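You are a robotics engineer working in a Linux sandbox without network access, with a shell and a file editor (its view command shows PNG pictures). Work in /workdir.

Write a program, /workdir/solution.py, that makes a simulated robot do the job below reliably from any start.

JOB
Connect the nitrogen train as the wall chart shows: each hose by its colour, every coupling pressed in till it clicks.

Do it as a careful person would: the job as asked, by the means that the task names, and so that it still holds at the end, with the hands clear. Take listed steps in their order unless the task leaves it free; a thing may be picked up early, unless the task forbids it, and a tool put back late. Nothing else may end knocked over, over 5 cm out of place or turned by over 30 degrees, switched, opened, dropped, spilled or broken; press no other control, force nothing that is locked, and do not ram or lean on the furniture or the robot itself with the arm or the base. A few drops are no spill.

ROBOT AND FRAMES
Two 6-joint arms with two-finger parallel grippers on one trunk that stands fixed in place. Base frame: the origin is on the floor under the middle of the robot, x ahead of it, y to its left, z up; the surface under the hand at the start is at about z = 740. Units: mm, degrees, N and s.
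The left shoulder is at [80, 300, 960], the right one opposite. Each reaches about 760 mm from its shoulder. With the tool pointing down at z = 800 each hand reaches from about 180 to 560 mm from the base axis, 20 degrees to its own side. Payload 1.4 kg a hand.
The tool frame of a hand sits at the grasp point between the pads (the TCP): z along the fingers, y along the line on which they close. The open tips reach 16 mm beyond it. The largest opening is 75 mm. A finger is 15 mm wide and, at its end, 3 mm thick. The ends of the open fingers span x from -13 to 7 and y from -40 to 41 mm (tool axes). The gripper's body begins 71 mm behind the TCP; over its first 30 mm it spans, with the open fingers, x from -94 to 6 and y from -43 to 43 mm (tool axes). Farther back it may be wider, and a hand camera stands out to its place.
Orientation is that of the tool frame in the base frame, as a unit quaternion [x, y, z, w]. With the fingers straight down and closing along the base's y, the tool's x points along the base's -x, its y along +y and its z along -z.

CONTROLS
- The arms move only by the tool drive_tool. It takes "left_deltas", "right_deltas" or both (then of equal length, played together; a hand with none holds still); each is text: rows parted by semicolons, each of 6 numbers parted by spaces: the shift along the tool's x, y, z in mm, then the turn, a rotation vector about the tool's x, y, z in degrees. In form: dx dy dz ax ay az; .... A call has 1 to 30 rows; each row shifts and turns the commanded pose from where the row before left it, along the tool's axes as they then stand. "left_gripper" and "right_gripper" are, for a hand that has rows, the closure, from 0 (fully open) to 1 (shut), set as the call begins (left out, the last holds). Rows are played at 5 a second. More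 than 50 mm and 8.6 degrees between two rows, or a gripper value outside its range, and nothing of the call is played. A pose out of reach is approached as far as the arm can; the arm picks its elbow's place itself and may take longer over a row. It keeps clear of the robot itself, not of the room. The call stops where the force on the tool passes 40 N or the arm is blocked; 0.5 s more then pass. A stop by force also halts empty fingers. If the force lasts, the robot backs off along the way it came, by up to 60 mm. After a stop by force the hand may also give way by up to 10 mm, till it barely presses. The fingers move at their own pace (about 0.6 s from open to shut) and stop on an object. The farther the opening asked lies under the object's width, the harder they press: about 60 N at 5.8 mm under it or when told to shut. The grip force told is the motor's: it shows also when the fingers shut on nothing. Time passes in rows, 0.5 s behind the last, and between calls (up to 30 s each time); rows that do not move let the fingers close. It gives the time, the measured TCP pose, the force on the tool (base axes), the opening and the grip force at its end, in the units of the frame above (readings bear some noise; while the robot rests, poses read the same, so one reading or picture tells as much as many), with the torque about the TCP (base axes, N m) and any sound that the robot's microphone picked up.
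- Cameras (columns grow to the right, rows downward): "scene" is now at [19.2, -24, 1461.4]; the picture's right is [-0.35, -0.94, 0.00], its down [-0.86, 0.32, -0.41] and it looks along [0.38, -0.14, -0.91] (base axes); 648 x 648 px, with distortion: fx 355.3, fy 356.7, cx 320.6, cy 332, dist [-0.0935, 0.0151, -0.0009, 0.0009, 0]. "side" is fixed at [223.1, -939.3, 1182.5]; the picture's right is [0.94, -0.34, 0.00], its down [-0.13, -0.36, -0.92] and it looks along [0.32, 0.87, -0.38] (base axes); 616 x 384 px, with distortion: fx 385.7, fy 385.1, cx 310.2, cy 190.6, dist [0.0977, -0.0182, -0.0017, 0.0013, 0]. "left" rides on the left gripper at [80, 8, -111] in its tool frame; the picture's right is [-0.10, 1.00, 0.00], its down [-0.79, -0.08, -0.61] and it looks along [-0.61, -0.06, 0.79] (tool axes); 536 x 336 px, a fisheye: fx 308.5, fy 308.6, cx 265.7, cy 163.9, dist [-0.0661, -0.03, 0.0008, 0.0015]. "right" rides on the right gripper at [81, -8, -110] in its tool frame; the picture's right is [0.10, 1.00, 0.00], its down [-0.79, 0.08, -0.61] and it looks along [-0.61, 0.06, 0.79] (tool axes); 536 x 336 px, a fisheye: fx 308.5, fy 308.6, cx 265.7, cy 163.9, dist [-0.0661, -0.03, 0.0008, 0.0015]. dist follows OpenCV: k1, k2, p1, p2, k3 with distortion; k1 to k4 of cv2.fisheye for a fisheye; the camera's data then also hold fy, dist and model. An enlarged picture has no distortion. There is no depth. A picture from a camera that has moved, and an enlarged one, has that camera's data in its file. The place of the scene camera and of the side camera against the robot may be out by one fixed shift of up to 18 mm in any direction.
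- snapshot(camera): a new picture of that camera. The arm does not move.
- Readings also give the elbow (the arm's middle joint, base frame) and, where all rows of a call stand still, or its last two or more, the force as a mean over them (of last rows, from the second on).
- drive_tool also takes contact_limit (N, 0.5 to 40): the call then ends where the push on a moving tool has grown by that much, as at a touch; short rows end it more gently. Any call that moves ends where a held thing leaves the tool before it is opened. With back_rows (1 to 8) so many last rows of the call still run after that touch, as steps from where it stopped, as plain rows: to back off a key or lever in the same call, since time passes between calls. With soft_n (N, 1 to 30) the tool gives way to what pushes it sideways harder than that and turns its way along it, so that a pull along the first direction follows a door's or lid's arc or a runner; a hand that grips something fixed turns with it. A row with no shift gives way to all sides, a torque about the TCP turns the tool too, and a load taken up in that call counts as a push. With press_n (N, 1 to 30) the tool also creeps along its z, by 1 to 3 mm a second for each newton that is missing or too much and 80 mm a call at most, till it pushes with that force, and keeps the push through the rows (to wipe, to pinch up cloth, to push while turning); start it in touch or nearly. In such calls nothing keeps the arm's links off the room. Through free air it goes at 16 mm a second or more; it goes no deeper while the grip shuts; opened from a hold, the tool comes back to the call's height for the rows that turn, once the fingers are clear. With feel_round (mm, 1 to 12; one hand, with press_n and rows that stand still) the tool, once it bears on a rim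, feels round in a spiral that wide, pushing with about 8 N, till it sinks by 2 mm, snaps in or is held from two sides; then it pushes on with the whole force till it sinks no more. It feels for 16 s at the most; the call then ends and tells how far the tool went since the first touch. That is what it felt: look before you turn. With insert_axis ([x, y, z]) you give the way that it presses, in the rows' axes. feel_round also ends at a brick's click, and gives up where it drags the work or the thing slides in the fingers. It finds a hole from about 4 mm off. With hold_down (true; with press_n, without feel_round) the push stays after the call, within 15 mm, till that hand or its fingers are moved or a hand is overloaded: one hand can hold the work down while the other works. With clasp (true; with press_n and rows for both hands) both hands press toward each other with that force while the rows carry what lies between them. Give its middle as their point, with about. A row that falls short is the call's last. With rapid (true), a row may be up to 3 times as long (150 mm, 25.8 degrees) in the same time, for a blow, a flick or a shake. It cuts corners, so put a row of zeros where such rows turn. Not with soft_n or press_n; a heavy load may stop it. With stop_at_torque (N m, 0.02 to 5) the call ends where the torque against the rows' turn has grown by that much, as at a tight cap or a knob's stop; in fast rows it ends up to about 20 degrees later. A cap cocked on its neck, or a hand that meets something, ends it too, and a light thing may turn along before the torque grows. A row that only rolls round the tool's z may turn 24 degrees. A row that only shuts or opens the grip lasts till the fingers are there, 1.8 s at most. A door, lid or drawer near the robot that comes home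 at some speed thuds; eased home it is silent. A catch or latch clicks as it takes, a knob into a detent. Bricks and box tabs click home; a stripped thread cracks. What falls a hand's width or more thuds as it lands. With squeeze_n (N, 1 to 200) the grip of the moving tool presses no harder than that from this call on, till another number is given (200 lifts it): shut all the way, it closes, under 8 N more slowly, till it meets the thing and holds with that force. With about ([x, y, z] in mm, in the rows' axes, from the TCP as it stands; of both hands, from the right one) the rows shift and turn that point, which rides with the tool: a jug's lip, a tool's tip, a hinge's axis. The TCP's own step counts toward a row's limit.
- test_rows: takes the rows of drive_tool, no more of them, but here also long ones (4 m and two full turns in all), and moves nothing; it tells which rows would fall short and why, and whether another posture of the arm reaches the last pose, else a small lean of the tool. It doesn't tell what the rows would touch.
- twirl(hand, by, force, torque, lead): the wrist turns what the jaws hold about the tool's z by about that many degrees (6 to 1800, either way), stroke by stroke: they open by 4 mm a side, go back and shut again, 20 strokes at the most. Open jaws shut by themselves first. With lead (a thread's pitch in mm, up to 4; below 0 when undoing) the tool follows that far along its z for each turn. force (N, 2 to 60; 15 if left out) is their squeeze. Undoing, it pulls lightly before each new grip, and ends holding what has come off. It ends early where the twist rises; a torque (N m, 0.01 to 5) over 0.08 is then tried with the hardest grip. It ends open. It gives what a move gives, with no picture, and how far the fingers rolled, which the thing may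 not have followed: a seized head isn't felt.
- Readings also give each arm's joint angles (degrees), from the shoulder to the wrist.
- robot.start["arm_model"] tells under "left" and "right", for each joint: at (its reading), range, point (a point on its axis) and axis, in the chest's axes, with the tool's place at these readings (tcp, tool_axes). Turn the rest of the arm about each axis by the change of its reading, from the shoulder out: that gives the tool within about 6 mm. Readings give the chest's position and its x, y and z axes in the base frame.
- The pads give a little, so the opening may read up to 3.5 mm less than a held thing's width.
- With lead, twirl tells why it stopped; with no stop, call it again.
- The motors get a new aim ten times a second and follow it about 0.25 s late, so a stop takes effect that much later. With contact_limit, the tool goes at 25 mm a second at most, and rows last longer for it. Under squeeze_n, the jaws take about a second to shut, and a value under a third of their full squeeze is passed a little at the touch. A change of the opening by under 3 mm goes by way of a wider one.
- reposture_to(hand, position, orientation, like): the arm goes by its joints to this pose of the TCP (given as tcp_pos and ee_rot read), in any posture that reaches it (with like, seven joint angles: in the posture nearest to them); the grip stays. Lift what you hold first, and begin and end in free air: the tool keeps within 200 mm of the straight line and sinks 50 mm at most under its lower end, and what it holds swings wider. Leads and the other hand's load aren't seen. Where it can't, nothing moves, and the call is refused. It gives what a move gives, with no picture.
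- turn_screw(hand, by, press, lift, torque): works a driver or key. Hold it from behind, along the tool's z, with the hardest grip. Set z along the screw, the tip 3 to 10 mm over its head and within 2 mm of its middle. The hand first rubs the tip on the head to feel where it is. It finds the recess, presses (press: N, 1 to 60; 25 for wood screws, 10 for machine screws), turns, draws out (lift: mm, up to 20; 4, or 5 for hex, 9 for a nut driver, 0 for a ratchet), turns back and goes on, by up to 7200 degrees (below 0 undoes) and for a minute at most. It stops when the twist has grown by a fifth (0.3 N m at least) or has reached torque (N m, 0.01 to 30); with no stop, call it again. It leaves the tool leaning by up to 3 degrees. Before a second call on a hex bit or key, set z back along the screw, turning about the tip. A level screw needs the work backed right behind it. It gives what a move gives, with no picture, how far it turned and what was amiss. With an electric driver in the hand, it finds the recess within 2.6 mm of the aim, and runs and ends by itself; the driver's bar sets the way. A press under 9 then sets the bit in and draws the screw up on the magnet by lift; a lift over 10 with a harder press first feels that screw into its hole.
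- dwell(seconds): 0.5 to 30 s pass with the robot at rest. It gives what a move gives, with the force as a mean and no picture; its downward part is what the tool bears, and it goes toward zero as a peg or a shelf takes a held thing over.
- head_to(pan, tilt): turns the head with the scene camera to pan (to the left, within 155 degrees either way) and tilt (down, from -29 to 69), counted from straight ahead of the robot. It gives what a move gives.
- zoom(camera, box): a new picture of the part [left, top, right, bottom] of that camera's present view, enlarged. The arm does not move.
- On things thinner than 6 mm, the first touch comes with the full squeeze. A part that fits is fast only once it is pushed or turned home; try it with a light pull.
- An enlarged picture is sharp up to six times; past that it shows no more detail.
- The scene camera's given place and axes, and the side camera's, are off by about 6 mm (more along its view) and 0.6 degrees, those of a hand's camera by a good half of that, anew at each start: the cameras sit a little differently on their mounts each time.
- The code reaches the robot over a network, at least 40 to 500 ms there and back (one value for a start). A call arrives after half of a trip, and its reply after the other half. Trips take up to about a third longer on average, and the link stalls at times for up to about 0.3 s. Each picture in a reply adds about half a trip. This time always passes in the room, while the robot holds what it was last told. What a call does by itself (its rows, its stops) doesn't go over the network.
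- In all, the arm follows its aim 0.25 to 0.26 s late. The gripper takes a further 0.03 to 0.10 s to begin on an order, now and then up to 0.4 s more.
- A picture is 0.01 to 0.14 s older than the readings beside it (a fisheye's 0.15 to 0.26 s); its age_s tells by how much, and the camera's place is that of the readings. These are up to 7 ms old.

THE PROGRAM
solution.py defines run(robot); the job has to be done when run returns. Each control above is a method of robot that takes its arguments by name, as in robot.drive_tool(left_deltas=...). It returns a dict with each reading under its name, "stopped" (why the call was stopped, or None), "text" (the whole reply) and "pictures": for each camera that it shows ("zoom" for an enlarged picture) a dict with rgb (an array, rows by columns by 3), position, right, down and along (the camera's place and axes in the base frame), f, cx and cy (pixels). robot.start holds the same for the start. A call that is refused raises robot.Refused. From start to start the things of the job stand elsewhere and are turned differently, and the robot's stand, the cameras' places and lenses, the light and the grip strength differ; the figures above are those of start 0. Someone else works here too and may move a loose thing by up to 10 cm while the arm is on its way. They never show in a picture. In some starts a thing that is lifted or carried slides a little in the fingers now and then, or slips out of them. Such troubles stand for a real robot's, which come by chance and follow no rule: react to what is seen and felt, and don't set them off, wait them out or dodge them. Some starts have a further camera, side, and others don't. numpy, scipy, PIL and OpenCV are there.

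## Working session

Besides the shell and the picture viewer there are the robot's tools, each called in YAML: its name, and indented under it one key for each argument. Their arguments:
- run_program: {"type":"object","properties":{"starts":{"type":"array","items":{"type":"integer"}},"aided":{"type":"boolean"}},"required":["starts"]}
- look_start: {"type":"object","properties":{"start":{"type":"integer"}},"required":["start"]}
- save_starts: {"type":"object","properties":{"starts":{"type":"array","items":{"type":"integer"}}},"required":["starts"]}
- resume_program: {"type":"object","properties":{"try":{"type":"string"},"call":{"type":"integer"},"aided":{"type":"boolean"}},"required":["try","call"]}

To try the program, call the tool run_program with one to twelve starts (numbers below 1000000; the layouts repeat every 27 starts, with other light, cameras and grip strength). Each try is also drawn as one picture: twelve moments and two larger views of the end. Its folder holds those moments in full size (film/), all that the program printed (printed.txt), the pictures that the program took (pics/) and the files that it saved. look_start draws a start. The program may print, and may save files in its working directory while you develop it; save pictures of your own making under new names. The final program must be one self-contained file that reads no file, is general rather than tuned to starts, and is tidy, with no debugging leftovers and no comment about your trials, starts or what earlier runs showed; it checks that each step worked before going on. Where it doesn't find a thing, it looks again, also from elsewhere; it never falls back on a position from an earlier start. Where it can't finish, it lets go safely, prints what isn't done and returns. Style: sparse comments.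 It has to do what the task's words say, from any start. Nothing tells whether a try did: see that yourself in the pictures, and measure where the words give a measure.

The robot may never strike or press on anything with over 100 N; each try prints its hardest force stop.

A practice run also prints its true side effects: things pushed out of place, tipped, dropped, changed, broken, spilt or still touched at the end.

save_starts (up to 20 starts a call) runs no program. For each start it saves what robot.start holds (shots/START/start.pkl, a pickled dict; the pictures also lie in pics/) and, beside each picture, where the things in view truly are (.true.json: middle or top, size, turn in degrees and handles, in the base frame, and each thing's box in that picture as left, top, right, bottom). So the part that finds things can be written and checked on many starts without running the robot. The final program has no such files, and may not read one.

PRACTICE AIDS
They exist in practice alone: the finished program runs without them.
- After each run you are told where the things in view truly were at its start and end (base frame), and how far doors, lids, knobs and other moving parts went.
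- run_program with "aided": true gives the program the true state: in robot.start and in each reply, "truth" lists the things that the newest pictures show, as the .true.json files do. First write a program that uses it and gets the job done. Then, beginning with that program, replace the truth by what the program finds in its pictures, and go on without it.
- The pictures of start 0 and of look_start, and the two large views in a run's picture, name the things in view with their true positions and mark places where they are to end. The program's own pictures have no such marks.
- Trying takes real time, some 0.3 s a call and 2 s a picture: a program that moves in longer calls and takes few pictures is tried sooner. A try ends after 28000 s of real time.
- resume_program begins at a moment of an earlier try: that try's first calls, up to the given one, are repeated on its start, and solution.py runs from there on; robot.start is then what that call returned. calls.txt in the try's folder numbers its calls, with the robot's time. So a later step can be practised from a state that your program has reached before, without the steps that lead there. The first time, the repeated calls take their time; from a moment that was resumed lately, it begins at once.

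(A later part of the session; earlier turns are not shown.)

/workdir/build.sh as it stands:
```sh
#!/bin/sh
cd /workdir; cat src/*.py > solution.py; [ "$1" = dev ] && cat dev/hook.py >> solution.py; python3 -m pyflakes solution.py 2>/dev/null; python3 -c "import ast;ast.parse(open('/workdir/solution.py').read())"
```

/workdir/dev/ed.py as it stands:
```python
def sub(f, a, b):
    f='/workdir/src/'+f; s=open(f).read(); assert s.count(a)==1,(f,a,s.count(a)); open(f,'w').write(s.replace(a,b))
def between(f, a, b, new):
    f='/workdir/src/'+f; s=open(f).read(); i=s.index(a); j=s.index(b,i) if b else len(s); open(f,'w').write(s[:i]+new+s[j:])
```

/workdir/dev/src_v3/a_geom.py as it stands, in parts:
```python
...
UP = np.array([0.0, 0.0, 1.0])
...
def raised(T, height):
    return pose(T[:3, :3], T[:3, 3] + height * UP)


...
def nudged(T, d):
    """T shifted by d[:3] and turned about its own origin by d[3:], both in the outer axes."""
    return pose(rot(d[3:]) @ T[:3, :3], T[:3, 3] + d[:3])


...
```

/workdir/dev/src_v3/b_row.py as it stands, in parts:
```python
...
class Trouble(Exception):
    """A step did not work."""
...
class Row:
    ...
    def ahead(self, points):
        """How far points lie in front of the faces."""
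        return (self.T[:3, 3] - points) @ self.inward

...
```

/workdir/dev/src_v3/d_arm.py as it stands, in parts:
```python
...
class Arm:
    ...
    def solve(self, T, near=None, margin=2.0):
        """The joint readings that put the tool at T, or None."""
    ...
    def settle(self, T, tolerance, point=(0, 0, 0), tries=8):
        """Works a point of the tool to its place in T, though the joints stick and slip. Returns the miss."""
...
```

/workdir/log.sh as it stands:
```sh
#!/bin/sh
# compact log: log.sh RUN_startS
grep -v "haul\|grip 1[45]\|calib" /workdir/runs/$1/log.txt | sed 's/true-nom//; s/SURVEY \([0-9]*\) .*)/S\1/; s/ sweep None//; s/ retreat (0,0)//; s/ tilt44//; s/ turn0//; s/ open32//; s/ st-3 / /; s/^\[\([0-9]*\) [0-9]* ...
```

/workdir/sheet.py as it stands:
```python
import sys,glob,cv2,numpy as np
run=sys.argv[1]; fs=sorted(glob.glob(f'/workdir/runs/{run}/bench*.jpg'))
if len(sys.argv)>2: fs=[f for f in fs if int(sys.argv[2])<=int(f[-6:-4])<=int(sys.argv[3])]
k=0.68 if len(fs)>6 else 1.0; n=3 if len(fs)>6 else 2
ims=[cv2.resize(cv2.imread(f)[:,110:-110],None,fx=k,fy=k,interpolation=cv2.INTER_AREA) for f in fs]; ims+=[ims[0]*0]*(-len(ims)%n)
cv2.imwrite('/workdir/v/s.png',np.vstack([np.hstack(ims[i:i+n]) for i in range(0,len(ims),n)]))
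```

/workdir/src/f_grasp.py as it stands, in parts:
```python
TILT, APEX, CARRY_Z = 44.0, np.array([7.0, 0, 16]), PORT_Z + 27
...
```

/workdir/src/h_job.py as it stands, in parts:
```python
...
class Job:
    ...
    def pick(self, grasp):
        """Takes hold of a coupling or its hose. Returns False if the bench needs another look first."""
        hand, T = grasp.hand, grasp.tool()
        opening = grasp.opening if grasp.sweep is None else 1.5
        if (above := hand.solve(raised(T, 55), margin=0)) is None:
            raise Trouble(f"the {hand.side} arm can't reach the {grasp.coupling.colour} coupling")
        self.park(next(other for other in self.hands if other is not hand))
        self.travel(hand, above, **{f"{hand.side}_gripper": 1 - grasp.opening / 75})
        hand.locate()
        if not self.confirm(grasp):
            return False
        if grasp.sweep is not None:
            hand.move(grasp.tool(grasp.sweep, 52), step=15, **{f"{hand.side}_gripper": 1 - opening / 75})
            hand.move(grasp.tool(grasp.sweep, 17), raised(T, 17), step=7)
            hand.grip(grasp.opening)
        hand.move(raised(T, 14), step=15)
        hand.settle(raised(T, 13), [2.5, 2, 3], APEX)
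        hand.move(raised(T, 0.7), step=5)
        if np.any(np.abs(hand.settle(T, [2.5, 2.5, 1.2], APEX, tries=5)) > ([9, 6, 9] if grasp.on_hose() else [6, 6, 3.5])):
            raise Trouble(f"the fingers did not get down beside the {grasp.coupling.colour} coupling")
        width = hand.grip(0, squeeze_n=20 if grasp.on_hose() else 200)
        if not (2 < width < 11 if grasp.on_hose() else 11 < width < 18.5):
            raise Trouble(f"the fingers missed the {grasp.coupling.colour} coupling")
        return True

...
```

View /workdir/runs/039_start385/film.png

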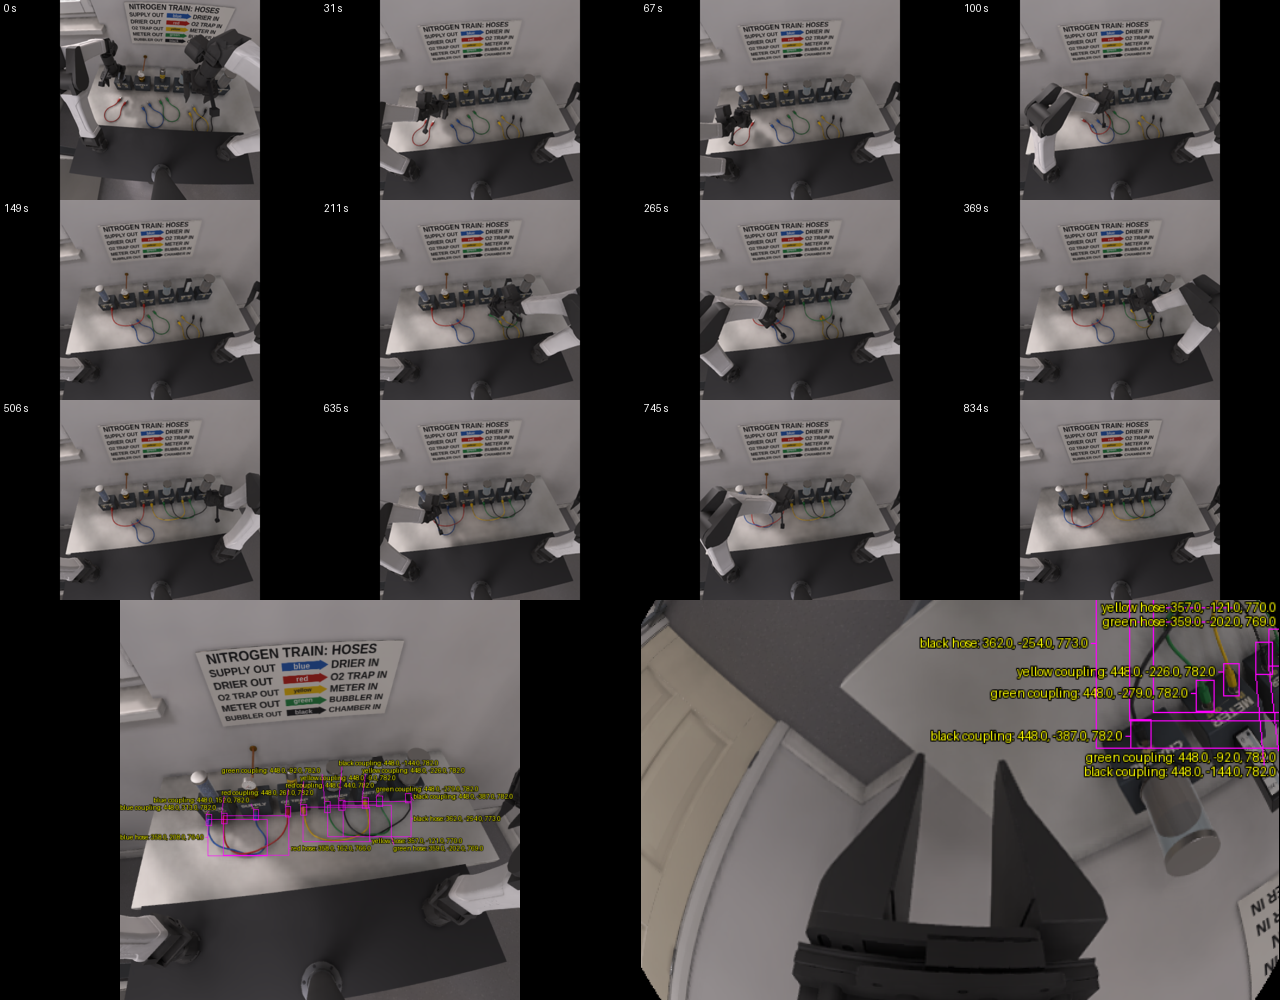

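```bash
cd /workdir; grep -n "port 9\|probe 9\| 9 True\| 9 False" runs/039_start385/log.txt | cut -c1-170; grep -h " ! .*limit" runs/03[0-9]_*/log.txt | cut -c1-140
```

```text
54:[308 462s] PLUG right black(59,-545,-33) st-6 tilt44 turn0 open32 cost2 sweep (0,-0) retreat (-26,0) 9 True route 6
57:[335 503s]    probe 9 -0.6,0.7 -> -0.4,-2.7 3N:1.2 12N:2.6 0N:-3.3 pull 2.6 true-nom [ 3.3  2.2 -2.5] yaw 1 pitch -1 
58:[343 516s]    probe 9 -0.7,2.5 -> -1.4,2.8 3N:2.9 12N:9.4 21N:13.2 pull 2.1 true-nom [ 3.6  4.3 -2.6] yaw 1 pitch -6 SNAP
[276 381s]   ! snap stopped in row 7 (right hand): the force on the tool passed its limit at 40 N (the readings are from after the stop); th
[195 279s]   ! None stopped in row 1 (right hand): the force on the tool passed its limit at 40 N (the readings are from after the stop); th
[541 826s]   ! None stopped in row 9 (right hand): the force on the tool passed its limit at 44 N (the readings are from after the stop); th
```

```bash
cd /workdir; cat > /tmp/e.py <<'E'
exec(open('/workdir/dev/ed.py').read())
sub('h_job.py','''        if (above := hand.solve(raised(T, 55), margin=0)) is None:
''','''        back = max(0, 55 - self.row.ahead(T[:3, 3])) * self.row.inward
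        if (above := hand.solve(nudged(T, np.r_[55 * UP - back, 0, 0, 0]), margin=0)) is None:
''')
sub('h_job.py','''        hand.settle(raised(T, 13), [2.5, 2, 3], APEX)
''','''        if hand.settle(raised(T, 13), [2.5, 2, 3], APEX)[2] > 12:
            raise Trouble(f"the {hand.side} hand met something on its way down")
''')
E
python3 /tmp/e.py; ./build.sh dev; sed -n '/def pick/,/def carry/p' src/h_job.py; grep -h "settle" runs/03[6789]_*/log.txt | awk '{gsub(/[][]/," "); if ($7>6 || $7<-6) print}' | head
```

```text
    def pick(self, grasp):
        """Takes hold of a coupling or its hose. Returns False if the bench needs another look first."""
        hand, T = grasp.hand, grasp.tool()
        opening = grasp.opening if grasp.sweep is None else 1.5
        back = max(0, 55 - self.row.ahead(T[:3, 3])) * self.row.inward
        if (above := hand.solve(nudged(T, np.r_[55 * UP - back, 0, 0, 0]), margin=0)) is None:
            raise Trouble(f"the {hand.side} arm can't reach the {grasp.coupling.colour} coupling")
        self.park(next(other for other in self.hands if other is not hand))
        self.travel(hand, above, **{f"{hand.side}_gripper": 1 - grasp.opening / 75})
        hand.locate()
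        if not self.confirm(grasp):
            return False
        if grasp.sweep is not None:
            hand.move(grasp.tool(grasp.sweep, 52), step=15, **{f"{hand.side}_gripper": 1 - opening / 75})
            hand.move(grasp.tool(grasp.sweep, 17), raised(T, 17), step=7)
            hand.grip(grasp.opening)
        hand.move(raised(T, 14), step=15)
        if hand.settle(raised(T, 13), [2.5, 2, 3], APEX)[2] > 12:
            raise Trouble(f"the {hand.side} hand met something on its way down")
        hand.move(raised(T, 0.7), step=5)
        if np.any(np.abs(hand.settle(T, [2.5, 2.5, 1.2], APEX, tries=5)) > ([9, 6, 9] if grasp.on_hose() else [6, 6, 3.5])):
            raise Trouble(f"the fingers did not get down beside the {grasp.coupling.colour} coupling")
        width = hand.grip(0, squeeze_n=20 if grasp.on_hose() else 200)
        if not (2 < width < 11 if grasp.on_hose() else 11 < width < 18.5):
            raise Trouble(f"the fingers missed the {grasp.coupling.colour} coupling")
        return True

    def carry(self, grasp, poses):
 536 833s     settle 5  6.  3.5 9.3  load  -0.   1.7  0.1  1.4 -0.1  0.  
 540 824s     settle 0  12.5 -3.5 31.7  load   0.1  1.4 -0.1  0.   0.2  0.1 
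```

run_program:
  starts: [390,392,393,394,397,398,399,400,401,402,412,431]
  aided: true

```text
start 390: the program ran to its end; ended at 619 s after 427 calls; force stops 0; side effects: none; picture: runs/040_start390/film.png
truly, at the start (base frame, mm): blue hose middle [272.0, 204.0, 743.0]; blue coupling middle [372.0, 233.0, 747.0], turned -88.0 degrees; blue coupling middle [374.0, 183.0, 747.0], turned -88.0 degrees; red hose middle [307.0, 325.0, 743.0]; red coupling middle [410.0, 343.0, 747.0], turned -94.0 degrees; red coupling middle [407.0, 293.0, 747.0], turned -94.0 degrees; yellow hose middle [322.0, -207.0, 752.0]; yellow coupling middle [400.0, -133.0, 747.0], turned -59.0 degrees; yellow coupling middle [426.0, -176.0, 747.0], turned -59.0 degrees; green hose middle [231.0, 1.0, 743.0]; green coupling middle [334.0, 20.0, 747.0], turned -93.0 degrees; green coupling middle [331.0, -30.0, 747.0], turned -93.0 degrees; black hose middle [276.0, -214.0, 743.0]; black coupling middle [380.0, -233.0, 747.0], turned -114.0 degrees; black coupling middle [359.0, -278.0, 747.0], turned -114.0 degrees
truly, at the end (base frame, mm): blue hose middle [358.0, 261.0, 766.0]; blue coupling middle [448.0, 363.0, 782.0], turned -89.0 degrees; blue coupling middle [448.0, 202.0, 782.0], turned -90.0 degrees; red hose middle [356.0, 210.0, 766.0]; red coupling middle [448.0, 311.0, 782.0], turned -89.0 degrees; red coupling middle [448.0, 94.0, 782.0], turned -92.0 degrees; yellow hose middle [354.0, -68.0, 770.0]; yellow coupling middle [448.0, 41.0, 782.0], turned -89.0 degrees; yellow coupling middle [448.0, -176.0, 782.0], turned -91.0 degrees; green hose middle [353.0, -135.0, 765.0]; green coupling middle [448.0, -42.0, 782.0], turned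 -90.0 degrees; green coupling middle [448.0, -228.0, 782.0], turned -90.0 degrees; black hose middle [361.0, -215.0, 776.0]; black coupling middle [448.0, -94.0, 782.0], turned -89.0 degrees; black coupling middle [448.0, -337.0, 782.0], turned -91.0 degrees
clicked 10 setbacks {'green': 0.5} steps 21 real 1289

start 392: the program ran to its end; ended at 638 s after 445 calls; force stops 0; side effects: none; picture: runs/040_start392/film.png
truly, at the start (base frame, mm): blue hose middle [287.0, 133.0, 748.0]; blue coupling middle [376.0, 87.0, 748.0], turned -134.0 degrees; blue coupling middle [348.0, 41.0, 747.0], turned -134.0 degrees; red hose middle [261.0, 183.0, 743.0]; red coupling middle [339.0, 253.0, 747.0], turned -62.0 degrees; red coupling middle [363.0, 209.0, 747.0], turned -62.0 degrees; yellow hose middle [227.0, -153.0, 743.0]; yellow coupling middle [332.0, -146.0, 747.0], turned -100.0 degrees; yellow coupling middle [323.0, -196.0, 747.0], turned -100.0 degrees; green hose middle [335.0, -62.0, 743.0]; green coupling middle [429.0, -14.0, 747.0], turned -77.0 degrees; green coupling middle [440.0, -63.0, 747.0], turned -77.0 degrees; black hose middle [319.0, -411.0, 743.0]; black coupling middle [395.0, -339.0, 747.0], turned -60.0 degrees; black coupling middle [419.0, -383.0, 747.0], turned -60.0 degrees
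truly, at the end (base frame, mm): blue hose middle [350.0, 233.0, 765.0]; blue coupling middle [448.0, 313.0, 782.0], turned -90.0 degrees; blue coupling middle [448.0, 153.0, 782.0], turned -90.0 degrees; red hose middle [356.0, 153.0, 770.0]; red coupling middle [448.0, 261.0, 782.0], turned -89.0 degrees; red coupling middle [448.0, 44.0, 782.0], turned -91.0 degrees; yellow hose middle [357.0, -121.0, 766.0]; yellow coupling middle [448.0, -9.0, 782.0], turned -89.0 degrees; yellow coupling middle [448.0, -226.0, 782.0], turned -91.0 degrees; green hose middle [355.0, -183.0, 764.0]; green coupling middle [448.0, -92.0, 782.0], turned -90.0 degrees; green coupling middle [448.0, -278.0, 782.0], turned -91.0 degrees; black hose middle [361.0, -266.0, 771.0]; black coupling middle [448.0, -144.0, 782.0], turned -88.0 degrees; black coupling middle [448.0, -387.0, 782.0], turned -91.0 degrees; funnel middle [-60.0, 790.0, 962.0], turned -160.0 degrees
clicked 10 setbacks {'yellow': 1} steps 21 real 1351

start 393: the program ran to its end; ended at 769 s after 510 calls; force stops 0; side effects: none; picture: runs/040_start393/film.png
truly, at the start (base frame, mm): blue hose middle [329.0, 125.0, 743.0]; blue coupling middle [438.0, 115.0, 747.0], turned -106.0 degrees; blue coupling middle [414.0, 75.0, 747.0], turned -105.0 degrees; red hose middle [340.0, 265.0, 743.0]; red coupling middle [441.0, 254.0, 747.0], turned -111.0 degrees; red coupling middle [429.0, 205.0, 747.0], turned -111.0 degrees; yellow hose middle [361.0, -300.0, 743.0]; yellow coupling middle [423.0, -216.0, 747.0], turned -50.0 degrees; yellow coupling middle [455.0, -254.0, 747.0], turned -50.0 degrees; green hose middle [385.0, -1.0, 743.0]; green coupling middle [484.0, -33.0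, 747.0], turned -122.0 degrees; green coupling middle [458.0, -75.0, 747.0], turned -122.0 degrees; black hose middle [306.0, -454.0, 743.0]; black coupling middle [385.0, -384.0, 747.0], turned -62.0 degrees; black coupling middle [408.0, -429.0, 747.0], turned -62.0 degrees
truly, at the end (base frame, mm): blue hose middle [401.0, 174.0, 764.0]; blue coupling middle [498.0, 263.0, 782.0], turned -90.0 degrees; blue coupling middle [498.0, 102.0, 782.0], turned -90.0 degrees; red hose middle [407.0, 104.0, 765.0]; red coupling middle [498.0, 211.0, 782.0], turned -89.0 degrees; red coupling middle [498.0, -6.0, 782.0], turned -91.0 degrees; yellow hose middle [407.0, -168.0, 767.0]; yellow coupling middle [498.0, -59.0, 782.0], turned -89.0 degrees; yellow coupling middle [498.0, -276.0, 782.0], turned -91.0 degrees; green hose middle [403.0, -234.0, 763.0]; green coupling middle [498.0, -142.0, 782.0], turned -89.0 degrees; green coupling middle [498.0, -328.0, 782.0], turned -91.0 degrees; black hose middle [411.0, -316.0, 771.0]; black coupling middle [498.0, -194.0, 782.0], turned -88.0 degrees; black coupling middle [498.0, -437.0, 782.0], turned -91.0 degrees; funnel middle [-10.0, 740.0, 962.0], turned -160.0 degrees
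clicked 10 setbacks {'blue': 2.5} steps 23 real 1530

start 394: the program ran to its end; ended at 892 s after 523 calls; force stops 0; side effects: none; picture: runs/040_start394/film.png
truly, at the start (base frame, mm): blue hose middle [324.0, -6.0, 743.0]; blue coupling middle [426.0, -30.0, 747.0], turned -117.0 degrees; blue coupling middle [403.0, -74.0, 747.0], turned -117.0 degrees; red hose middle [281.0, 226.0, 743.0]; red coupling middle [381.0, 193.0, 747.0], turned -122.0 degrees; red coupling middle [354.0, 151.0, 747.0], turned -122.0 degrees; yellow hose middle [274.0, -349.0, 743.0]; yellow coupling middle [375.0, -319.0, 747.0], turned -87.0 degrees; yellow coupling middle [377.0, -369.0, 747.0], turned -87.0 degrees; green hose middle [320.0, -199.0, 743.0]; green coupling middle [398.0, -129.0, 747.0], turned -62.0 degrees; green coupling middle [422.0, -174.0, 747.0], turned -62.0 degrees; black hose middle [307.0, -468.0, 743.0]; black coupling middle [405.0, -429.0, 747.0], turned -82.0 degrees; black coupling middle [411.0, -479.0, 747.0], turned -82.0 degrees
truly, at the end (base frame, mm): blue hose middle [350.0, 133.0, 764.0]; blue coupling middle [448.0, 213.0, 782.0], turned -90.0 degrees; blue coupling middle [448.0, 53.0, 781.0], turned -90.0 degrees; red hose middle [356.0, 53.0, 769.0]; red coupling middle [448.0, 161.0, 782.0], turned -89.0 degrees; red coupling middle [448.0, -56.0, 782.0], turned -91.0 degrees; yellow hose middle [357.0, -217.0, 765.0]; yellow coupling middle [448.0, -109.0, 782.0], turned -89.0 degrees; yellow coupling middle [448.0, -326.0, 782.0], turned -92.0 degrees; green hose middle [353.0, -282.0, 765.0]; green coupling middle [448.0, -192.0, 782.0], turned -90.0 degrees; green coupling middle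 [448.0, -378.0, 782.0], turned -90.0 degrees; black hose middle [361.0, -366.0, 770.0]; black coupling middle [448.0, -244.0, 782.0], turned -88.0 degrees; black coupling middle [448.0, -487.0, 782.0], turned -91.0 degrees; funnel middle [-60.0, 690.0, 962.0], turned -160.0 degrees
clicked 10 setbacks {'green': 0.5, 'red': 0.5} steps 22 real 1609

start 397: the program ran to its end; ended at 752 s after 552 calls; force stops 0; side effects: none; picture: runs/040_start397/film.png
truly, at the start (base frame, mm): blue hose middle [289.0, 78.0, 743.0]; blue coupling middle [386.0, 98.0, 747.0], turned -90.0 degrees; blue coupling middle [391.0, 78.0, 747.0], turned -79.0 degrees; red hose middle [328.0, 196.0, 743.0]; red coupling middle [425.0, 237.0, 747.0], turned -83.0 degrees; red coupling middle [432.0, 188.0, 747.0], turned -78.0 degrees; yellow hose middle [320.0, -238.0, 746.0]; yellow coupling middle [422.0, -205.0, 747.0], turned -85.0 degrees; yellow coupling middle [420.0, -251.0, 747.0], turned -83.0 degrees; green hose middle [281.0, -31.0, 743.0]; green coupling middle [386.0, -18.0, 747.0], turned -97.0 degrees; green coupling middle [380.0, -68.0, 747.0], turned -97.0 degrees; black hose middle [241.0, -311.0, 743.0]; black coupling middle [349.0, -290.0, 754.0], turned -92.0 degrees; black coupling middle [336.0, -350.0, 747.0], turned -95.0 degrees
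truly, at the end (base frame, mm): blue hose middle [400.0, 232.0, 767.0]; blue coupling middle [498.0, 313.0, 782.0], turned -90.0 degrees; blue coupling middle [498.0, 153.0, 782.0], turned -90.0 degrees; red hose middle [407.0, 153.0, 766.0]; red coupling middle [498.0, 261.0, 782.0], turned -90.0 degrees; red coupling middle [498.0, 44.0, 782.0], turned -91.0 degrees; yellow hose middle [407.0, -119.0, 767.0]; yellow coupling middle [498.0, -9.0, 782.0], turned -89.0 degrees; yellow coupling middle [498.0, -226.0, 782.0], turned -91.0 degrees; green hose middle [403.0, -184.0, 763.0]; green coupling middle [498.0, -92.0, 782.0], turned -90.0 degrees; green coupling middle [498.0, -278.0, 782.0], turned -91.0 degrees; black hose middle [412.0, -265.0, 771.0]; black coupling middle [498.0, -144.0, 782.0], turned -90.0 degrees; black coupling middle [498.0, -387.0, 782.0], turned -91.0 degrees; funnel middle [-10.0, 790.0, 962.0], turned -160.0 degrees
clicked 10 setbacks {'black': 1.5, 'yellow': 0.5, 'blue': 2.0} steps 27 real 1561

start 398: the program ran to its end; ended at 863 s after 632 calls; force stops 0; side effects: none; picture: runs/040_start398/film.png
truly, at the start (base frame, mm): blue hose middle [397.0, 27.0, 743.0]; blue coupling middle [501.0, 29.0, 747.0], turned -103.0 degrees; blue coupling middle [491.0, -20.0, 747.0], turned -103.0 degrees; red hose middle [419.0, 177.0, 743.0]; red coupling middle [493.0, 252.0, 747.0], turned -59.0 degrees; red coupling middle [519.0, 209.0, 747.0], turned -59.0 degrees; yellow hose middle [362.0, -237.0, 745.0]; yellow coupling middle [456.0, -254.0, 747.0], turned -116.0 degrees; yellow coupling middle [455.0, -296.0, 747.0], turned -112.0 degrees; green hose middle [418.0, -162.0, 746.0]; green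 coupling middle [496.0, -90.0, 747.0], turned -59.0 degrees; green coupling middle [512.0, -126.0, 748.0], turned -56.0 degrees; black hose middle [326.0, -416.0, 743.0]; black coupling middle [420.0, -369.0, 747.0], turned -77.0 degrees; black coupling middle [431.0, -418.0, 747.0], turned -77.0 degrees
truly, at the end (base frame, mm): blue hose middle [450.0, 182.0, 764.0]; blue coupling middle [548.0, 263.0, 782.0], turned -88.0 degrees; blue coupling middle [548.0, 103.0, 781.0], turned -90.0 degrees; red hose middle [456.0, 103.0, 768.0]; red coupling middle [548.0, 211.0, 782.0], turned -88.0 degrees; red coupling middle [548.0, -6.0, 782.0], turned -91.0 degrees; yellow hose middle [457.0, -163.0, 771.0]; yellow coupling middle [548.0, -59.0, 782.0], turned -89.0 degrees; yellow coupling middle [548.0, -276.0, 781.0], turned -92.0 degrees; green hose middle [453.0, -234.0, 769.0]; green coupling middle [548.0, -328.0, 782.0], turned 90.0 degrees; green coupling middle [548.0, -142.0, 782.0], turned 91.0 degrees; black hose middle [462.0, -315.0, 768.0]; black coupling middle [548.0, -194.0, 782.0], turned -88.0 degrees; black coupling middle [548.0, -437.0, 782.0], turned -91.0 degrees; funnel middle [40.0, 740.0, 962.0], turned -160.0 degrees
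clicked 10 setbacks {'green': 4.0, 'red': 0.5} steps 28 real 1837

start 399: the program ran to its end; ended at 706 s after 445 calls; force stops 0; side effects: none; picture: runs/040_start399/film.png
truly, at the start (base frame, mm): blue hose middle [297.0, 71.0, 743.0]; blue coupling middle [391.0, 118.0, 747.0], turned -77.0 degrees; blue coupling middle [402.0, 69.0, 747.0], turned -77.0 degrees; red hose middle [262.0, 270.0, 743.0]; red coupling middle [366.0, 259.0, 747.0], turned -110.0 degrees; red coupling middle [349.0, 212.0, 747.0], turned -110.0 degrees; yellow hose middle [322.0, -171.0, 743.0]; yellow coupling middle [407.0, -231.0, 747.0], turned -137.0 degrees; yellow coupling middle [388.0, -241.0, 747.0], turned -123.0 degrees; green hose middle [289.0, -48.0, 743.0]; green coupling middle [381.0, -3.0, 747.0], turned -78.0 degrees; green coupling middle [394.0, -50.0, 747.0], turned -77.0 degrees; black hose middle [299.0, -327.0, 743.0]; black coupling middle [404.0, -327.0, 747.0], turned -104.0 degrees; black coupling middle [391.0, -376.0, 747.0], turned -104.0 degrees
truly, at the end (base frame, mm): blue hose middle [350.0, 233.0, 764.0]; blue coupling middle [448.0, 313.0, 782.0], turned -90.0 degrees; blue coupling middle [448.0, 153.0, 782.0], turned -90.0 degrees; red hose middle [356.0, 154.0, 769.0]; red coupling middle [448.0, 261.0, 782.0], turned -90.0 degrees; red coupling middle [448.0, 44.0, 782.0], turned -91.0 degrees; yellow hose middle [357.0, -119.0, 767.0]; yellow coupling middle [448.0, -9.0, 782.0], turned -89.0 degrees; yellow coupling middle [448.0, -226.0, 782.0], turned -91.0 degrees; green hose middle [353.0, -184.0, 763.0]; green coupling middle [448.0, -92.0, 782.0], turned -89.0 degrees; green coupling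 middle [448.0, -278.0, 782.0], turned -91.0 degrees; black hose middle [361.0, -266.0, 771.0]; black coupling middle [448.0, -144.0, 782.0], turned -88.0 degrees; black coupling middle [448.0, -387.0, 782.0], turned -91.0 degrees; funnel middle [-60.0, 790.0, 962.0], turned -160.0 degrees
clicked 10 setbacks {'yellow': 0.5} steps 21 real 1323

start 400: the program ran to its end; ended at 669 s after 473 calls; force stops 0; side effects: none; picture: runs/040_start400/film.png
truly, at the start (base frame, mm): blue hose middle [324.0, 136.0, 743.0]; blue coupling middle [416.0, 187.0, 747.0], turned -75.0 degrees; blue coupling middle [429.0, 138.0, 747.0], turned -75.0 degrees; red hose middle [367.0, 234.0, 743.0]; red coupling middle [450.0, 288.0, 747.0], turned -60.0 degrees; red coupling middle [475.0, 245.0, 747.0], turned -60.0 degrees; yellow hose middle [350.0, -126.0, 747.0]; yellow coupling middle [452.0, -114.0, 747.0], turned -97.0 degrees; yellow coupling middle [450.0, -166.0, 747.0], turned -99.0 degrees; green hose middle [376.0, -30.0, 745.0]; green coupling middle [482.0, -4.0, 747.0], turned -87.0 degrees; green coupling middle [473.0, -50.0, 748.0], turned -87.0 degrees; black hose middle [321.0, -204.0, 745.0]; black coupling middle [430.0, -220.0, 748.0], turned -112.0 degrees; black coupling middle [393.0, -288.0, 747.0], turned -125.0 degrees
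truly, at the end (base frame, mm): blue hose middle [400.0, 283.0, 764.0]; blue coupling middle [498.0, 363.0, 782.0], turned -90.0 degrees; blue coupling middle [498.0, 203.0, 782.0], turned -90.0 degrees; red hose middle [407.0, 208.0, 769.0]; red coupling middle [498.0, 311.0, 782.0], turned -90.0 degrees; red coupling middle [498.0, 94.0, 782.0], turned -91.0 degrees; yellow hose middle [408.0, -66.0, 763.0]; yellow coupling middle [498.0, 41.0, 782.0], turned -89.0 degrees; yellow coupling middle [498.0, -176.0, 782.0], turned -90.0 degrees; green hose middle [402.0, -133.0, 769.0]; green coupling middle [498.0, -42.0, 782.0], turned -90.0 degrees; green coupling middle [498.0, -228.0, 782.0], turned -91.0 degrees; black hose middle [412.0, -217.0, 768.0]; black coupling middle [498.0, -94.0, 782.0], turned -88.0 degrees; black coupling middle [498.0, -337.0, 782.0], turned -90.0 degrees
clicked 10 setbacks {'black': 0.5, 'green': 0.5, 'red': 1, 'blue': 0.5} steps 24 real 1359

start 401: the program ran to its end; ended at 93 s after 82 calls; force stops 0; side effects: none; picture: runs/040_start401/film.png
truly, at the start (base frame, mm): blue hose middle [320.0, 57.0, 743.0]; blue coupling middle [411.0, 110.0, 747.0], turned -74.0 degrees; blue coupling middle [425.0, 62.0, 747.0], turned -73.0 degrees; red hose middle [331.0, 237.0, 743.0]; red coupling middle [431.0, 268.0, 747.0], turned -86.0 degrees; red coupling middle [434.0, 219.0, 747.0], turned -86.0 degrees; yellow hose middle [315.0, -140.0, 745.0]; yellow coupling middle [420.0, -155.0, 747.0], turned -111.0 degrees; yellow coupling middle [397.0, -205.0, 747.0], turned -114.0 degrees; green hose middle [306.0, -110.0, 745.0]; green coupling middle [392.0, -58.0, 747.0], turned -75.0 degrees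; green coupling middle [417.0, -109.0, 748.0], turned -77.0 degrees; black hose middle [259.0, -323.0, 743.0]; black coupling middle [350.0, -272.0, 747.0], turned -75.0 degrees; black coupling middle [364.0, -320.0, 747.0], turned -75.0 degrees
truly, at the end (base frame, mm): blue hose middle [320.0, 57.0, 743.0]; blue coupling middle [411.0, 110.0, 747.0], turned -74.0 degrees; blue coupling middle [425.0, 62.0, 747.0], turned -73.0 degrees; red hose middle [331.0, 237.0, 743.0]; red coupling middle [431.0, 268.0, 747.0], turned -86.0 degrees; red coupling middle [434.0, 219.0, 747.0], turned -86.0 degrees; yellow hose middle [315.0, -140.0, 745.0]; yellow coupling middle [420.0, -155.0, 747.0], turned -111.0 degrees; yellow coupling middle [397.0, -205.0, 747.0], turned -114.0 degrees; green hose middle [306.0, -110.0, 745.0]; green coupling middle [392.0, -58.0, 747.0], turned -75.0 degrees; green coupling middle [417.0, -109.0, 748.0], turned -77.0 degrees; black hose middle [259.0, -323.0, 743.0]; black coupling middle [350.0, -272.0, 747.0], turned -75.0 degrees; black coupling middle [364.0, -320.0, 747.0], turned -75.0 degrees; funnel middle [-60.0, 790.0, 962.0], turned -160.0 degrees
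clicked 0 setbacks {} steps 0 real 176

start 402: the program ran to its end; ended at 686 s after 507 calls; force stops 0; side effects: none; picture: runs/040_start402/film.png
truly, at the start (base frame, mm): blue hose middle [269.0, 55.0, 743.0]; blue coupling middle [364.0, 100.0, 747.0], turned -78.0 degrees; blue coupling middle [374.0, 51.0, 747.0], turned -78.0 degrees; red hose middle [286.0, 197.0, 743.0]; red coupling middle [390.0, 203.0, 747.0], turned -101.0 degrees; red coupling middle [381.0, 154.0, 747.0], turned -101.0 degrees; yellow hose middle [305.0, -283.0, 746.0]; yellow coupling middle [413.0, -240.0, 747.0], turned -79.0 degrees; yellow coupling middle [399.0, -299.0, 747.0], turned -81.0 degrees; green hose middle [308.0, -141.0, 743.0]; green coupling middle [381.0, -65.0, 747.0], turned -58.0 degrees; green coupling middle [408.0, -107.0, 747.0], turned -57.0 degrees; black hose middle [261.0, -376.0, 744.0]; black coupling middle [352.0, -336.0, 748.0], turned -84.0 degrees; black coupling middle [372.0, -388.0, 747.0], turned -83.0 degrees
truly, at the end (base frame, mm): blue hose middle [350.0, 183.0, 765.0]; blue coupling middle [448.0, 263.0, 782.0], turned -90.0 degrees; blue coupling middle [448.0, 103.0, 782.0], turned -90.0 degrees; red hose middle [356.0, 104.0, 769.0]; red coupling middle [448.0, 211.0, 782.0], turned -89.0 degrees; red coupling middle [448.0, -6.0, 782.0], turned -92.0 degrees; yellow hose middle [357.0, -169.0, 768.0]; yellow coupling middle [448.0, -59.0, 782.0], turned -88.0 degrees; yellow coupling middle [448.0, -276.0, 782.0], turned -91.0 degrees; green hose middle [353.0, -234.0, 766.0]; green coupling middle [448.0, -142.0, 782.0], turned -90.0 degrees; green coupling middle [448.0, -328.0, 782.0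], turned -92.0 degrees; black hose middle [362.0, -315.0, 770.0]; black coupling middle [448.0, -194.0, 782.0], turned -89.0 degrees; black coupling middle [448.0, -437.0, 782.0], turned -92.0 degrees; funnel middle [-60.0, 740.0, 962.0], turned -160.0 degrees
clicked 10 setbacks {'black': 1} steps 21 real 1436

start 412: the program ran to its end; ended at 815 s after 536 calls; force stops 0; side effects: none; picture: runs/040_start412/film.png
truly, at the start (base frame, mm): blue hose middle [259.0, 55.0, 743.0]; blue coupling middle [325.0, 136.0, 747.0], turned -53.0 degrees; blue coupling middle [355.0, 96.0, 747.0], turned -53.0 degrees; red hose middle [279.0, 330.0, 743.0]; red coupling middle [380.0, 304.0, 747.0], turned -118.0 degrees; red coupling middle [356.0, 260.0, 747.0], turned -118.0 degrees; yellow hose middle [232.0, -233.0, 747.0]; yellow coupling middle [306.0, -173.0, 747.0], turned -68.0 degrees; yellow coupling middle [343.0, -206.0, 748.0], turned -67.0 degrees; green hose middle [304.0, -50.0, 743.0]; green coupling middle [379.0, 22.0, 747.0], turned -60.0 degrees; green coupling middle [405.0, -21.0, 747.0], turned -60.0 degrees; black hose middle [229.0, -264.0, 743.0]; black coupling middle [334.0, -283.0, 747.0], turned -114.0 degrees; black coupling middle [308.0, -330.0, 747.0], turned -114.0 degrees
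truly, at the end (base frame, mm): blue hose middle [167.0, -137.0, 740.0]; blue coupling middle [241.0, -40.0, 747.0], turned -49.0 degrees; blue coupling middle [280.0, -149.0, 747.0], turned -78.0 degrees; red hose middle [356.0, 155.0, 779.0]; red coupling middle [448.0, 261.0, 782.0], turned -88.0 degrees; red coupling middle [446.0, 44.0, 782.0], turned -92.0 degrees; yellow hose middle [356.0, -117.0, 767.0]; yellow coupling middle [448.0, -9.0, 782.0], turned -87.0 degrees; yellow coupling middle [448.0, -226.0, 782.0], turned -92.0 degrees; green hose middle [359.0, -203.0, 766.0]; green coupling middle [448.0, -92.0, 782.0], turned -88.0 degrees; green coupling middle [448.0, -278.0, 782.0], turned -90.0 degrees; black hose middle [361.0, -255.0, 771.0]; black coupling middle [448.0, -144.0, 782.0], turned -88.0 degrees; black coupling middle [448.0, -386.0, 782.0], turned -93.0 degrees
clicked 8 setbacks {'blue': 7.5} steps 24 real 1672

start 431: the program ran to its end; ended at 932 s after 672 calls; force stops 0; side effects: none; picture: runs/040_start431/film.png
truly, at the start (base frame, mm): blue hose middle [280.0, 99.0, 743.0]; blue coupling middle [376.0, 141.0, 747.0], turned -80.0 degrees; blue coupling middle [384.0, 92.0, 747.0], turned -80.0 degrees; red hose middle [233.0, 253.0, 743.0]; red coupling middle [337.0, 260.0, 747.0], turned -100.0 degrees; red coupling middle [329.0, 210.0, 747.0], turned -100.0 degrees; yellow hose middle [305.0, -93.0, 747.0]; yellow coupling middle [406.0, -129.0, 748.0], turned -122.0 degrees; yellow coupling middle [376.0, -163.0, 747.0], turned -119.0 degrees; green hose middle [301.0, -80.0, 743.0]; green coupling middle [363.0, 0.0, 747.0], turned -55.0 degrees; green coupling middle [408.0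, -43.0, 747.0], turned -58.0 degrees; black hose middle [331.0, -253.0, 743.0]; black coupling middle [435.0, -240.0, 747.0], turned -97.0 degrees; black coupling middle [429.0, -289.0, 747.0], turned -96.0 degrees
truly, at the end (base frame, mm): blue hose middle [350.0, 233.0, 765.0]; blue coupling middle [449.0, 313.0, 782.0], turned -90.0 degrees; blue coupling middle [448.0, 153.0, 782.0], turned -90.0 degrees; red hose middle [356.0, 153.0, 769.0]; red coupling middle [448.0, 261.0, 782.0], turned -89.0 degrees; red coupling middle [448.0, 44.0, 782.0], turned -92.0 degrees; yellow hose middle [358.0, -118.0, 761.0]; yellow coupling middle [448.0, -9.0, 782.0], turned -88.0 degrees; yellow coupling middle [448.0, -226.0, 782.0], turned -91.0 degrees; green hose middle [354.0, -186.0, 762.0]; green coupling middle [448.0, -92.0, 782.0], turned -90.0 degrees; green coupling middle [448.0, -278.0, 782.0], turned -91.0 degrees; black hose middle [366.0, -259.0, 760.0]; black coupling middle [448.0, -144.0, 782.0], turned -90.0 degrees; black coupling middle [448.0, -387.0, 782.0], turned -91.0 degrees; funnel middle [-60.0, 790.0, 962.0], turned -160.0 degrees
clicked 10 setbacks {'red': 0.5, 'green': 6.5} steps 33 real 1928
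```

```bash
cd /workdir; cat runs/040_start401/log.txt | cut -c1-220; echo; ./log.sh 040_start412 150 | sed 's/ [0-9]:1[0-9]\.[05]//g' | tail -75
```

```text
the chart's entries do not match the labels; looking again
[32 30s] calib left True 8 [3, 5, 4, 8, 4, 4, 1, 4] [ -0.1   0.3   0.5  -0.5   1.3  -0.8   8.7 -11.4  -0.6  -4.7  -0.1  -4.7   0.1  -0.6  -0.4   0.    0.    0. ]
[49 53s] calib right False 8 [] [0. 0. 0. 0. 0. 0. 0. 0. 0. 0. 0. 0. 0. 0. 0. 0. 0. 0.]
[65 72s] calib right False 16 [] [0. 0. 0. 0. 0. 0. 0. 0. 0. 0. 0. 0. 0. 0. 0. 0. 0. 0.]
[81 89s] calib right False 24 [] [0. 0. 0. 0. 0. 0. 0. 0. 0. 0. 0. 0. 0. 0. 0. 0. 0. 0.]
the right hand's camera could not be calibrated
Not done: these hoses are not fully connected: red, yellow, green, blue, black
[82 93s] clicked 0 setbacks {} steps 0 real 176

154 S5 
154 PLUG right yellow(123,-496,22) turn18 open36 cost6 7 False route 4
175    probe 7 -0.2,0.1 -> -0.0,-0.3 3N:4.1 12N:10.1 21N:14.7 pull 0.5  [-2.3  0.9  0.8] yaw 1 pitch -0 SNAP
181 S6 
181 PLUG right yellow(103,-409,52) cost3 sweep (0,0) retreat (-18,0) 4 True route 6
208    probe 4 -0.1,-0.0 -> 1.6,-0.8 3N:0.7 12N:1.9 0N:-0.8 pull 0.3  [ 0.1  0.7 -0.3] yaw 2 pitch -1 
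216    probe 4 -1.8,1.3 -> -0.4,1.2 3N:1.8 12N:8.3 21N:10.9 pull 2.2  [ 1.9 -1.1 -1.5] yaw 1 pitch -5 SNAP
222 S7 
222 PLUG right black(131,-568,-20) turn-18 open36 cost9 sweep (0,0) 6 False route 6
249    probe 6 -0.2,0.2 -> 1.0,-3.4 3N:-1.7 12N:-0.9 0N:-5.1 pull 0.4  [3.4 1.8 1.1] yaw 1 pitch 2 
257    probe 6 -0.7,2.2 -> -1.2,0.7 3N:0.3 12N:4.5 21N:9.4 pull 0.8  [3.4 0.2 0.7] yaw 1 pitch 3 SNAP
263 S8 
263 PLUG right black(57,-550,-34) st-6 cost29 sweep (-8,0) retreat (-33,0) 9 True route 6
301    probe 9 -0.4,0.3 -> 1.1,-3.4 3N:0.8 12N:1.9 0N:-0.1 pull 0.8  [ 0.3  2.4 -1.2] yaw 0 pitch -7 
309    probe 9 -1.0,2.3 -> -0.7,1.9 3N:2.4 12N:7.8 21N:12.5 pull 1.5  [-0.3  2.6 -1.8] yaw -0 pitch -7 SNAP
315 S9 
315 LAY left blue(144,-158,40) tilt15 cost11 sweep (16,0) route 4
328    settle 5 [ 3.1 -1.   3.1] load [ 0.   1.6  0.   0.  -0.5  0. ]
329    grip 7.0 miss [ 3.1 -1.   3.1]  [24.6 14.9  4.1] yaw 26 pitch -6
the fingers missed the blue coupling; trying again
336 S10 
336 LAY left blue(132,-136,52) tilt30 cost5 sweep (0,0) retreat (-26,0) route 4
the hose is caught; trying again
355 S11 
355 PLUG left blue(134,-137,54) st1 cost21 sweep (-0,0) retreat (-17,0) 0 False route 6
358    seen 0.95 [ 4.2 -0.7  0.   1.5]
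366   ! None stopped in row 3 (left hand): the held thing left the tool; the commanded pose is now the measured one []
the left arm: stopped in row 3 (left hand): the held thing left the tool; the commanded pose is now the measured one; trying again
373 S12 
373 LAY left blue(92,-190,46) st-70 turn180 open22 cost26 route 4
376    seen 0.40 [-19.   12.   28.   -5.5]
380 S13 
380 LAY left blue(92,-190,46) st-70 turn180 open22 cost26 route 4
385    grip 4.6 miss [ 0.7 -1.2  0.8]  [ 1.1  0.4 -0.6] yaw -2 pitch 0
393 S14 
393 LAY right blue(155,-184,58) st-70 tilt0 open22 cost32 route 4
396    seen 0.59 [-4.1 -3.8  0.  -8. ]
399    grip 4.9 miss [-0.9 -1.2 -0.8]  [ 0.5 -2.8  1.2] yaw -2 pitch -1
407 S15 
407 LAY right blue(138,-253,40) st-70 open22 cost26 route 4
413    grip 4.3 miss [-0.6 -1.  -0.5]  [ 1.3  1.1 -0.1] yaw -2 pitch -1
421 S16 
421 LAY right blue(158,-305,40) st-70 tilt0 open22 cost30 route 4
424    seen 0.23 [-4.4  1.7  0.  -1.5]
428 S17 
428 LAY right blue(158,-304,42) st-70 tilt0 open22 cost30 route 4
434    grip 4.6 miss [-0.6  0.4  0.1]  [ 0.9 -1.2  2.1] yaw -3 pitch -1
442 S18 
442 LAY right blue(174,-356,40) st-70 tilt0 open22 cost29 route 4
445    seen 0.22 [-6.2  1.9  0.   2.5]
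449 S19 
449 LAY right blue(174,-356,40) st-70 tilt0 open22 cost29 route 4
454    grip 4.6 miss [0.1 0.3 1.1]  [2.1 0.  0.2] yaw -2 pitch -1
462 S20 
462 LAY right blue(193,-408,38) st-26 tilt0 open22 cost11 route 4
468    grip 4.6 miss [-1.  -0.5 -0.5]  [ 3.7 -0.8  2.5] yaw 1 pitch -2
479 S21 
479 LAY right blue(102,-366,12) st-70 tilt0 open22 cost29 route 4
482    seen 0.27 [-5.6 -2.4  0.  -1.5]
486 S22 
486 LAY right blue(102,-366,12) st-70 tilt0 open22 cost29 route 4
491    grip 4.9 miss [-0.6  0.5  0.1]  [-5.7  3.9  0.7] yaw -7 pitch 3
500 S23 
500 LAY left blue(150,-398,10) st-70 turn180 open22 cost56 route 4
504    seen 0.32 [-14.1  12.3  28.    2.5]
509 S24 
509 LAY left blue(150,-398,10) st-70 turn180 open22 cost56 route 4
520    grip 4.6 miss [-2.1  1.5  2.1]  [-0.8  0.2  7.8] yaw -1 pitch -10
522   ! None None ["row 3 (row 3: the arm would meet the robot's body; short by 4.0 mm and 0.0 degrees)"]
the left arm: out of reach; trying again
530 S25 
533 S26 
536 S27 
Not done: these hoses are not fully connected: blue
536 clicked 8 setbacks {'blue': 7.5} steps 24 real 1672
```

```bash
cd /workdir; python3 sheet.py 040_start412 7 26; ls runs/040_start401/pics | grep png | tr '\n' ' '
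```

```text
000_left.png 000_right.png 000_scene.png 000_side.png 007_scene.png 008_zoom.png 009_zoom.png 010_zoom.png 011_zoom.png 013_scene.png 014_zoom.png 015_zoom.png 016_zoom.png 017_zoom.png 019_left.png 022_left.png 024_left.png 026_left.png 029_left.png 031_left.png 033_left.png 036_left.png 040_right.png 042_right.png 045_right.png 047_right.png 049_right.png 052_right.png 054_right.png 057_right.png 059_right.png 062_right.png 064_right.png 066_right.png 069_right.png 071_right.png 073_right.png 076_right.png 078_right.png 080_right.png 083_right.png 085_right.png 087_right.png 090_right.png 092_right.png 094_right.png 
```

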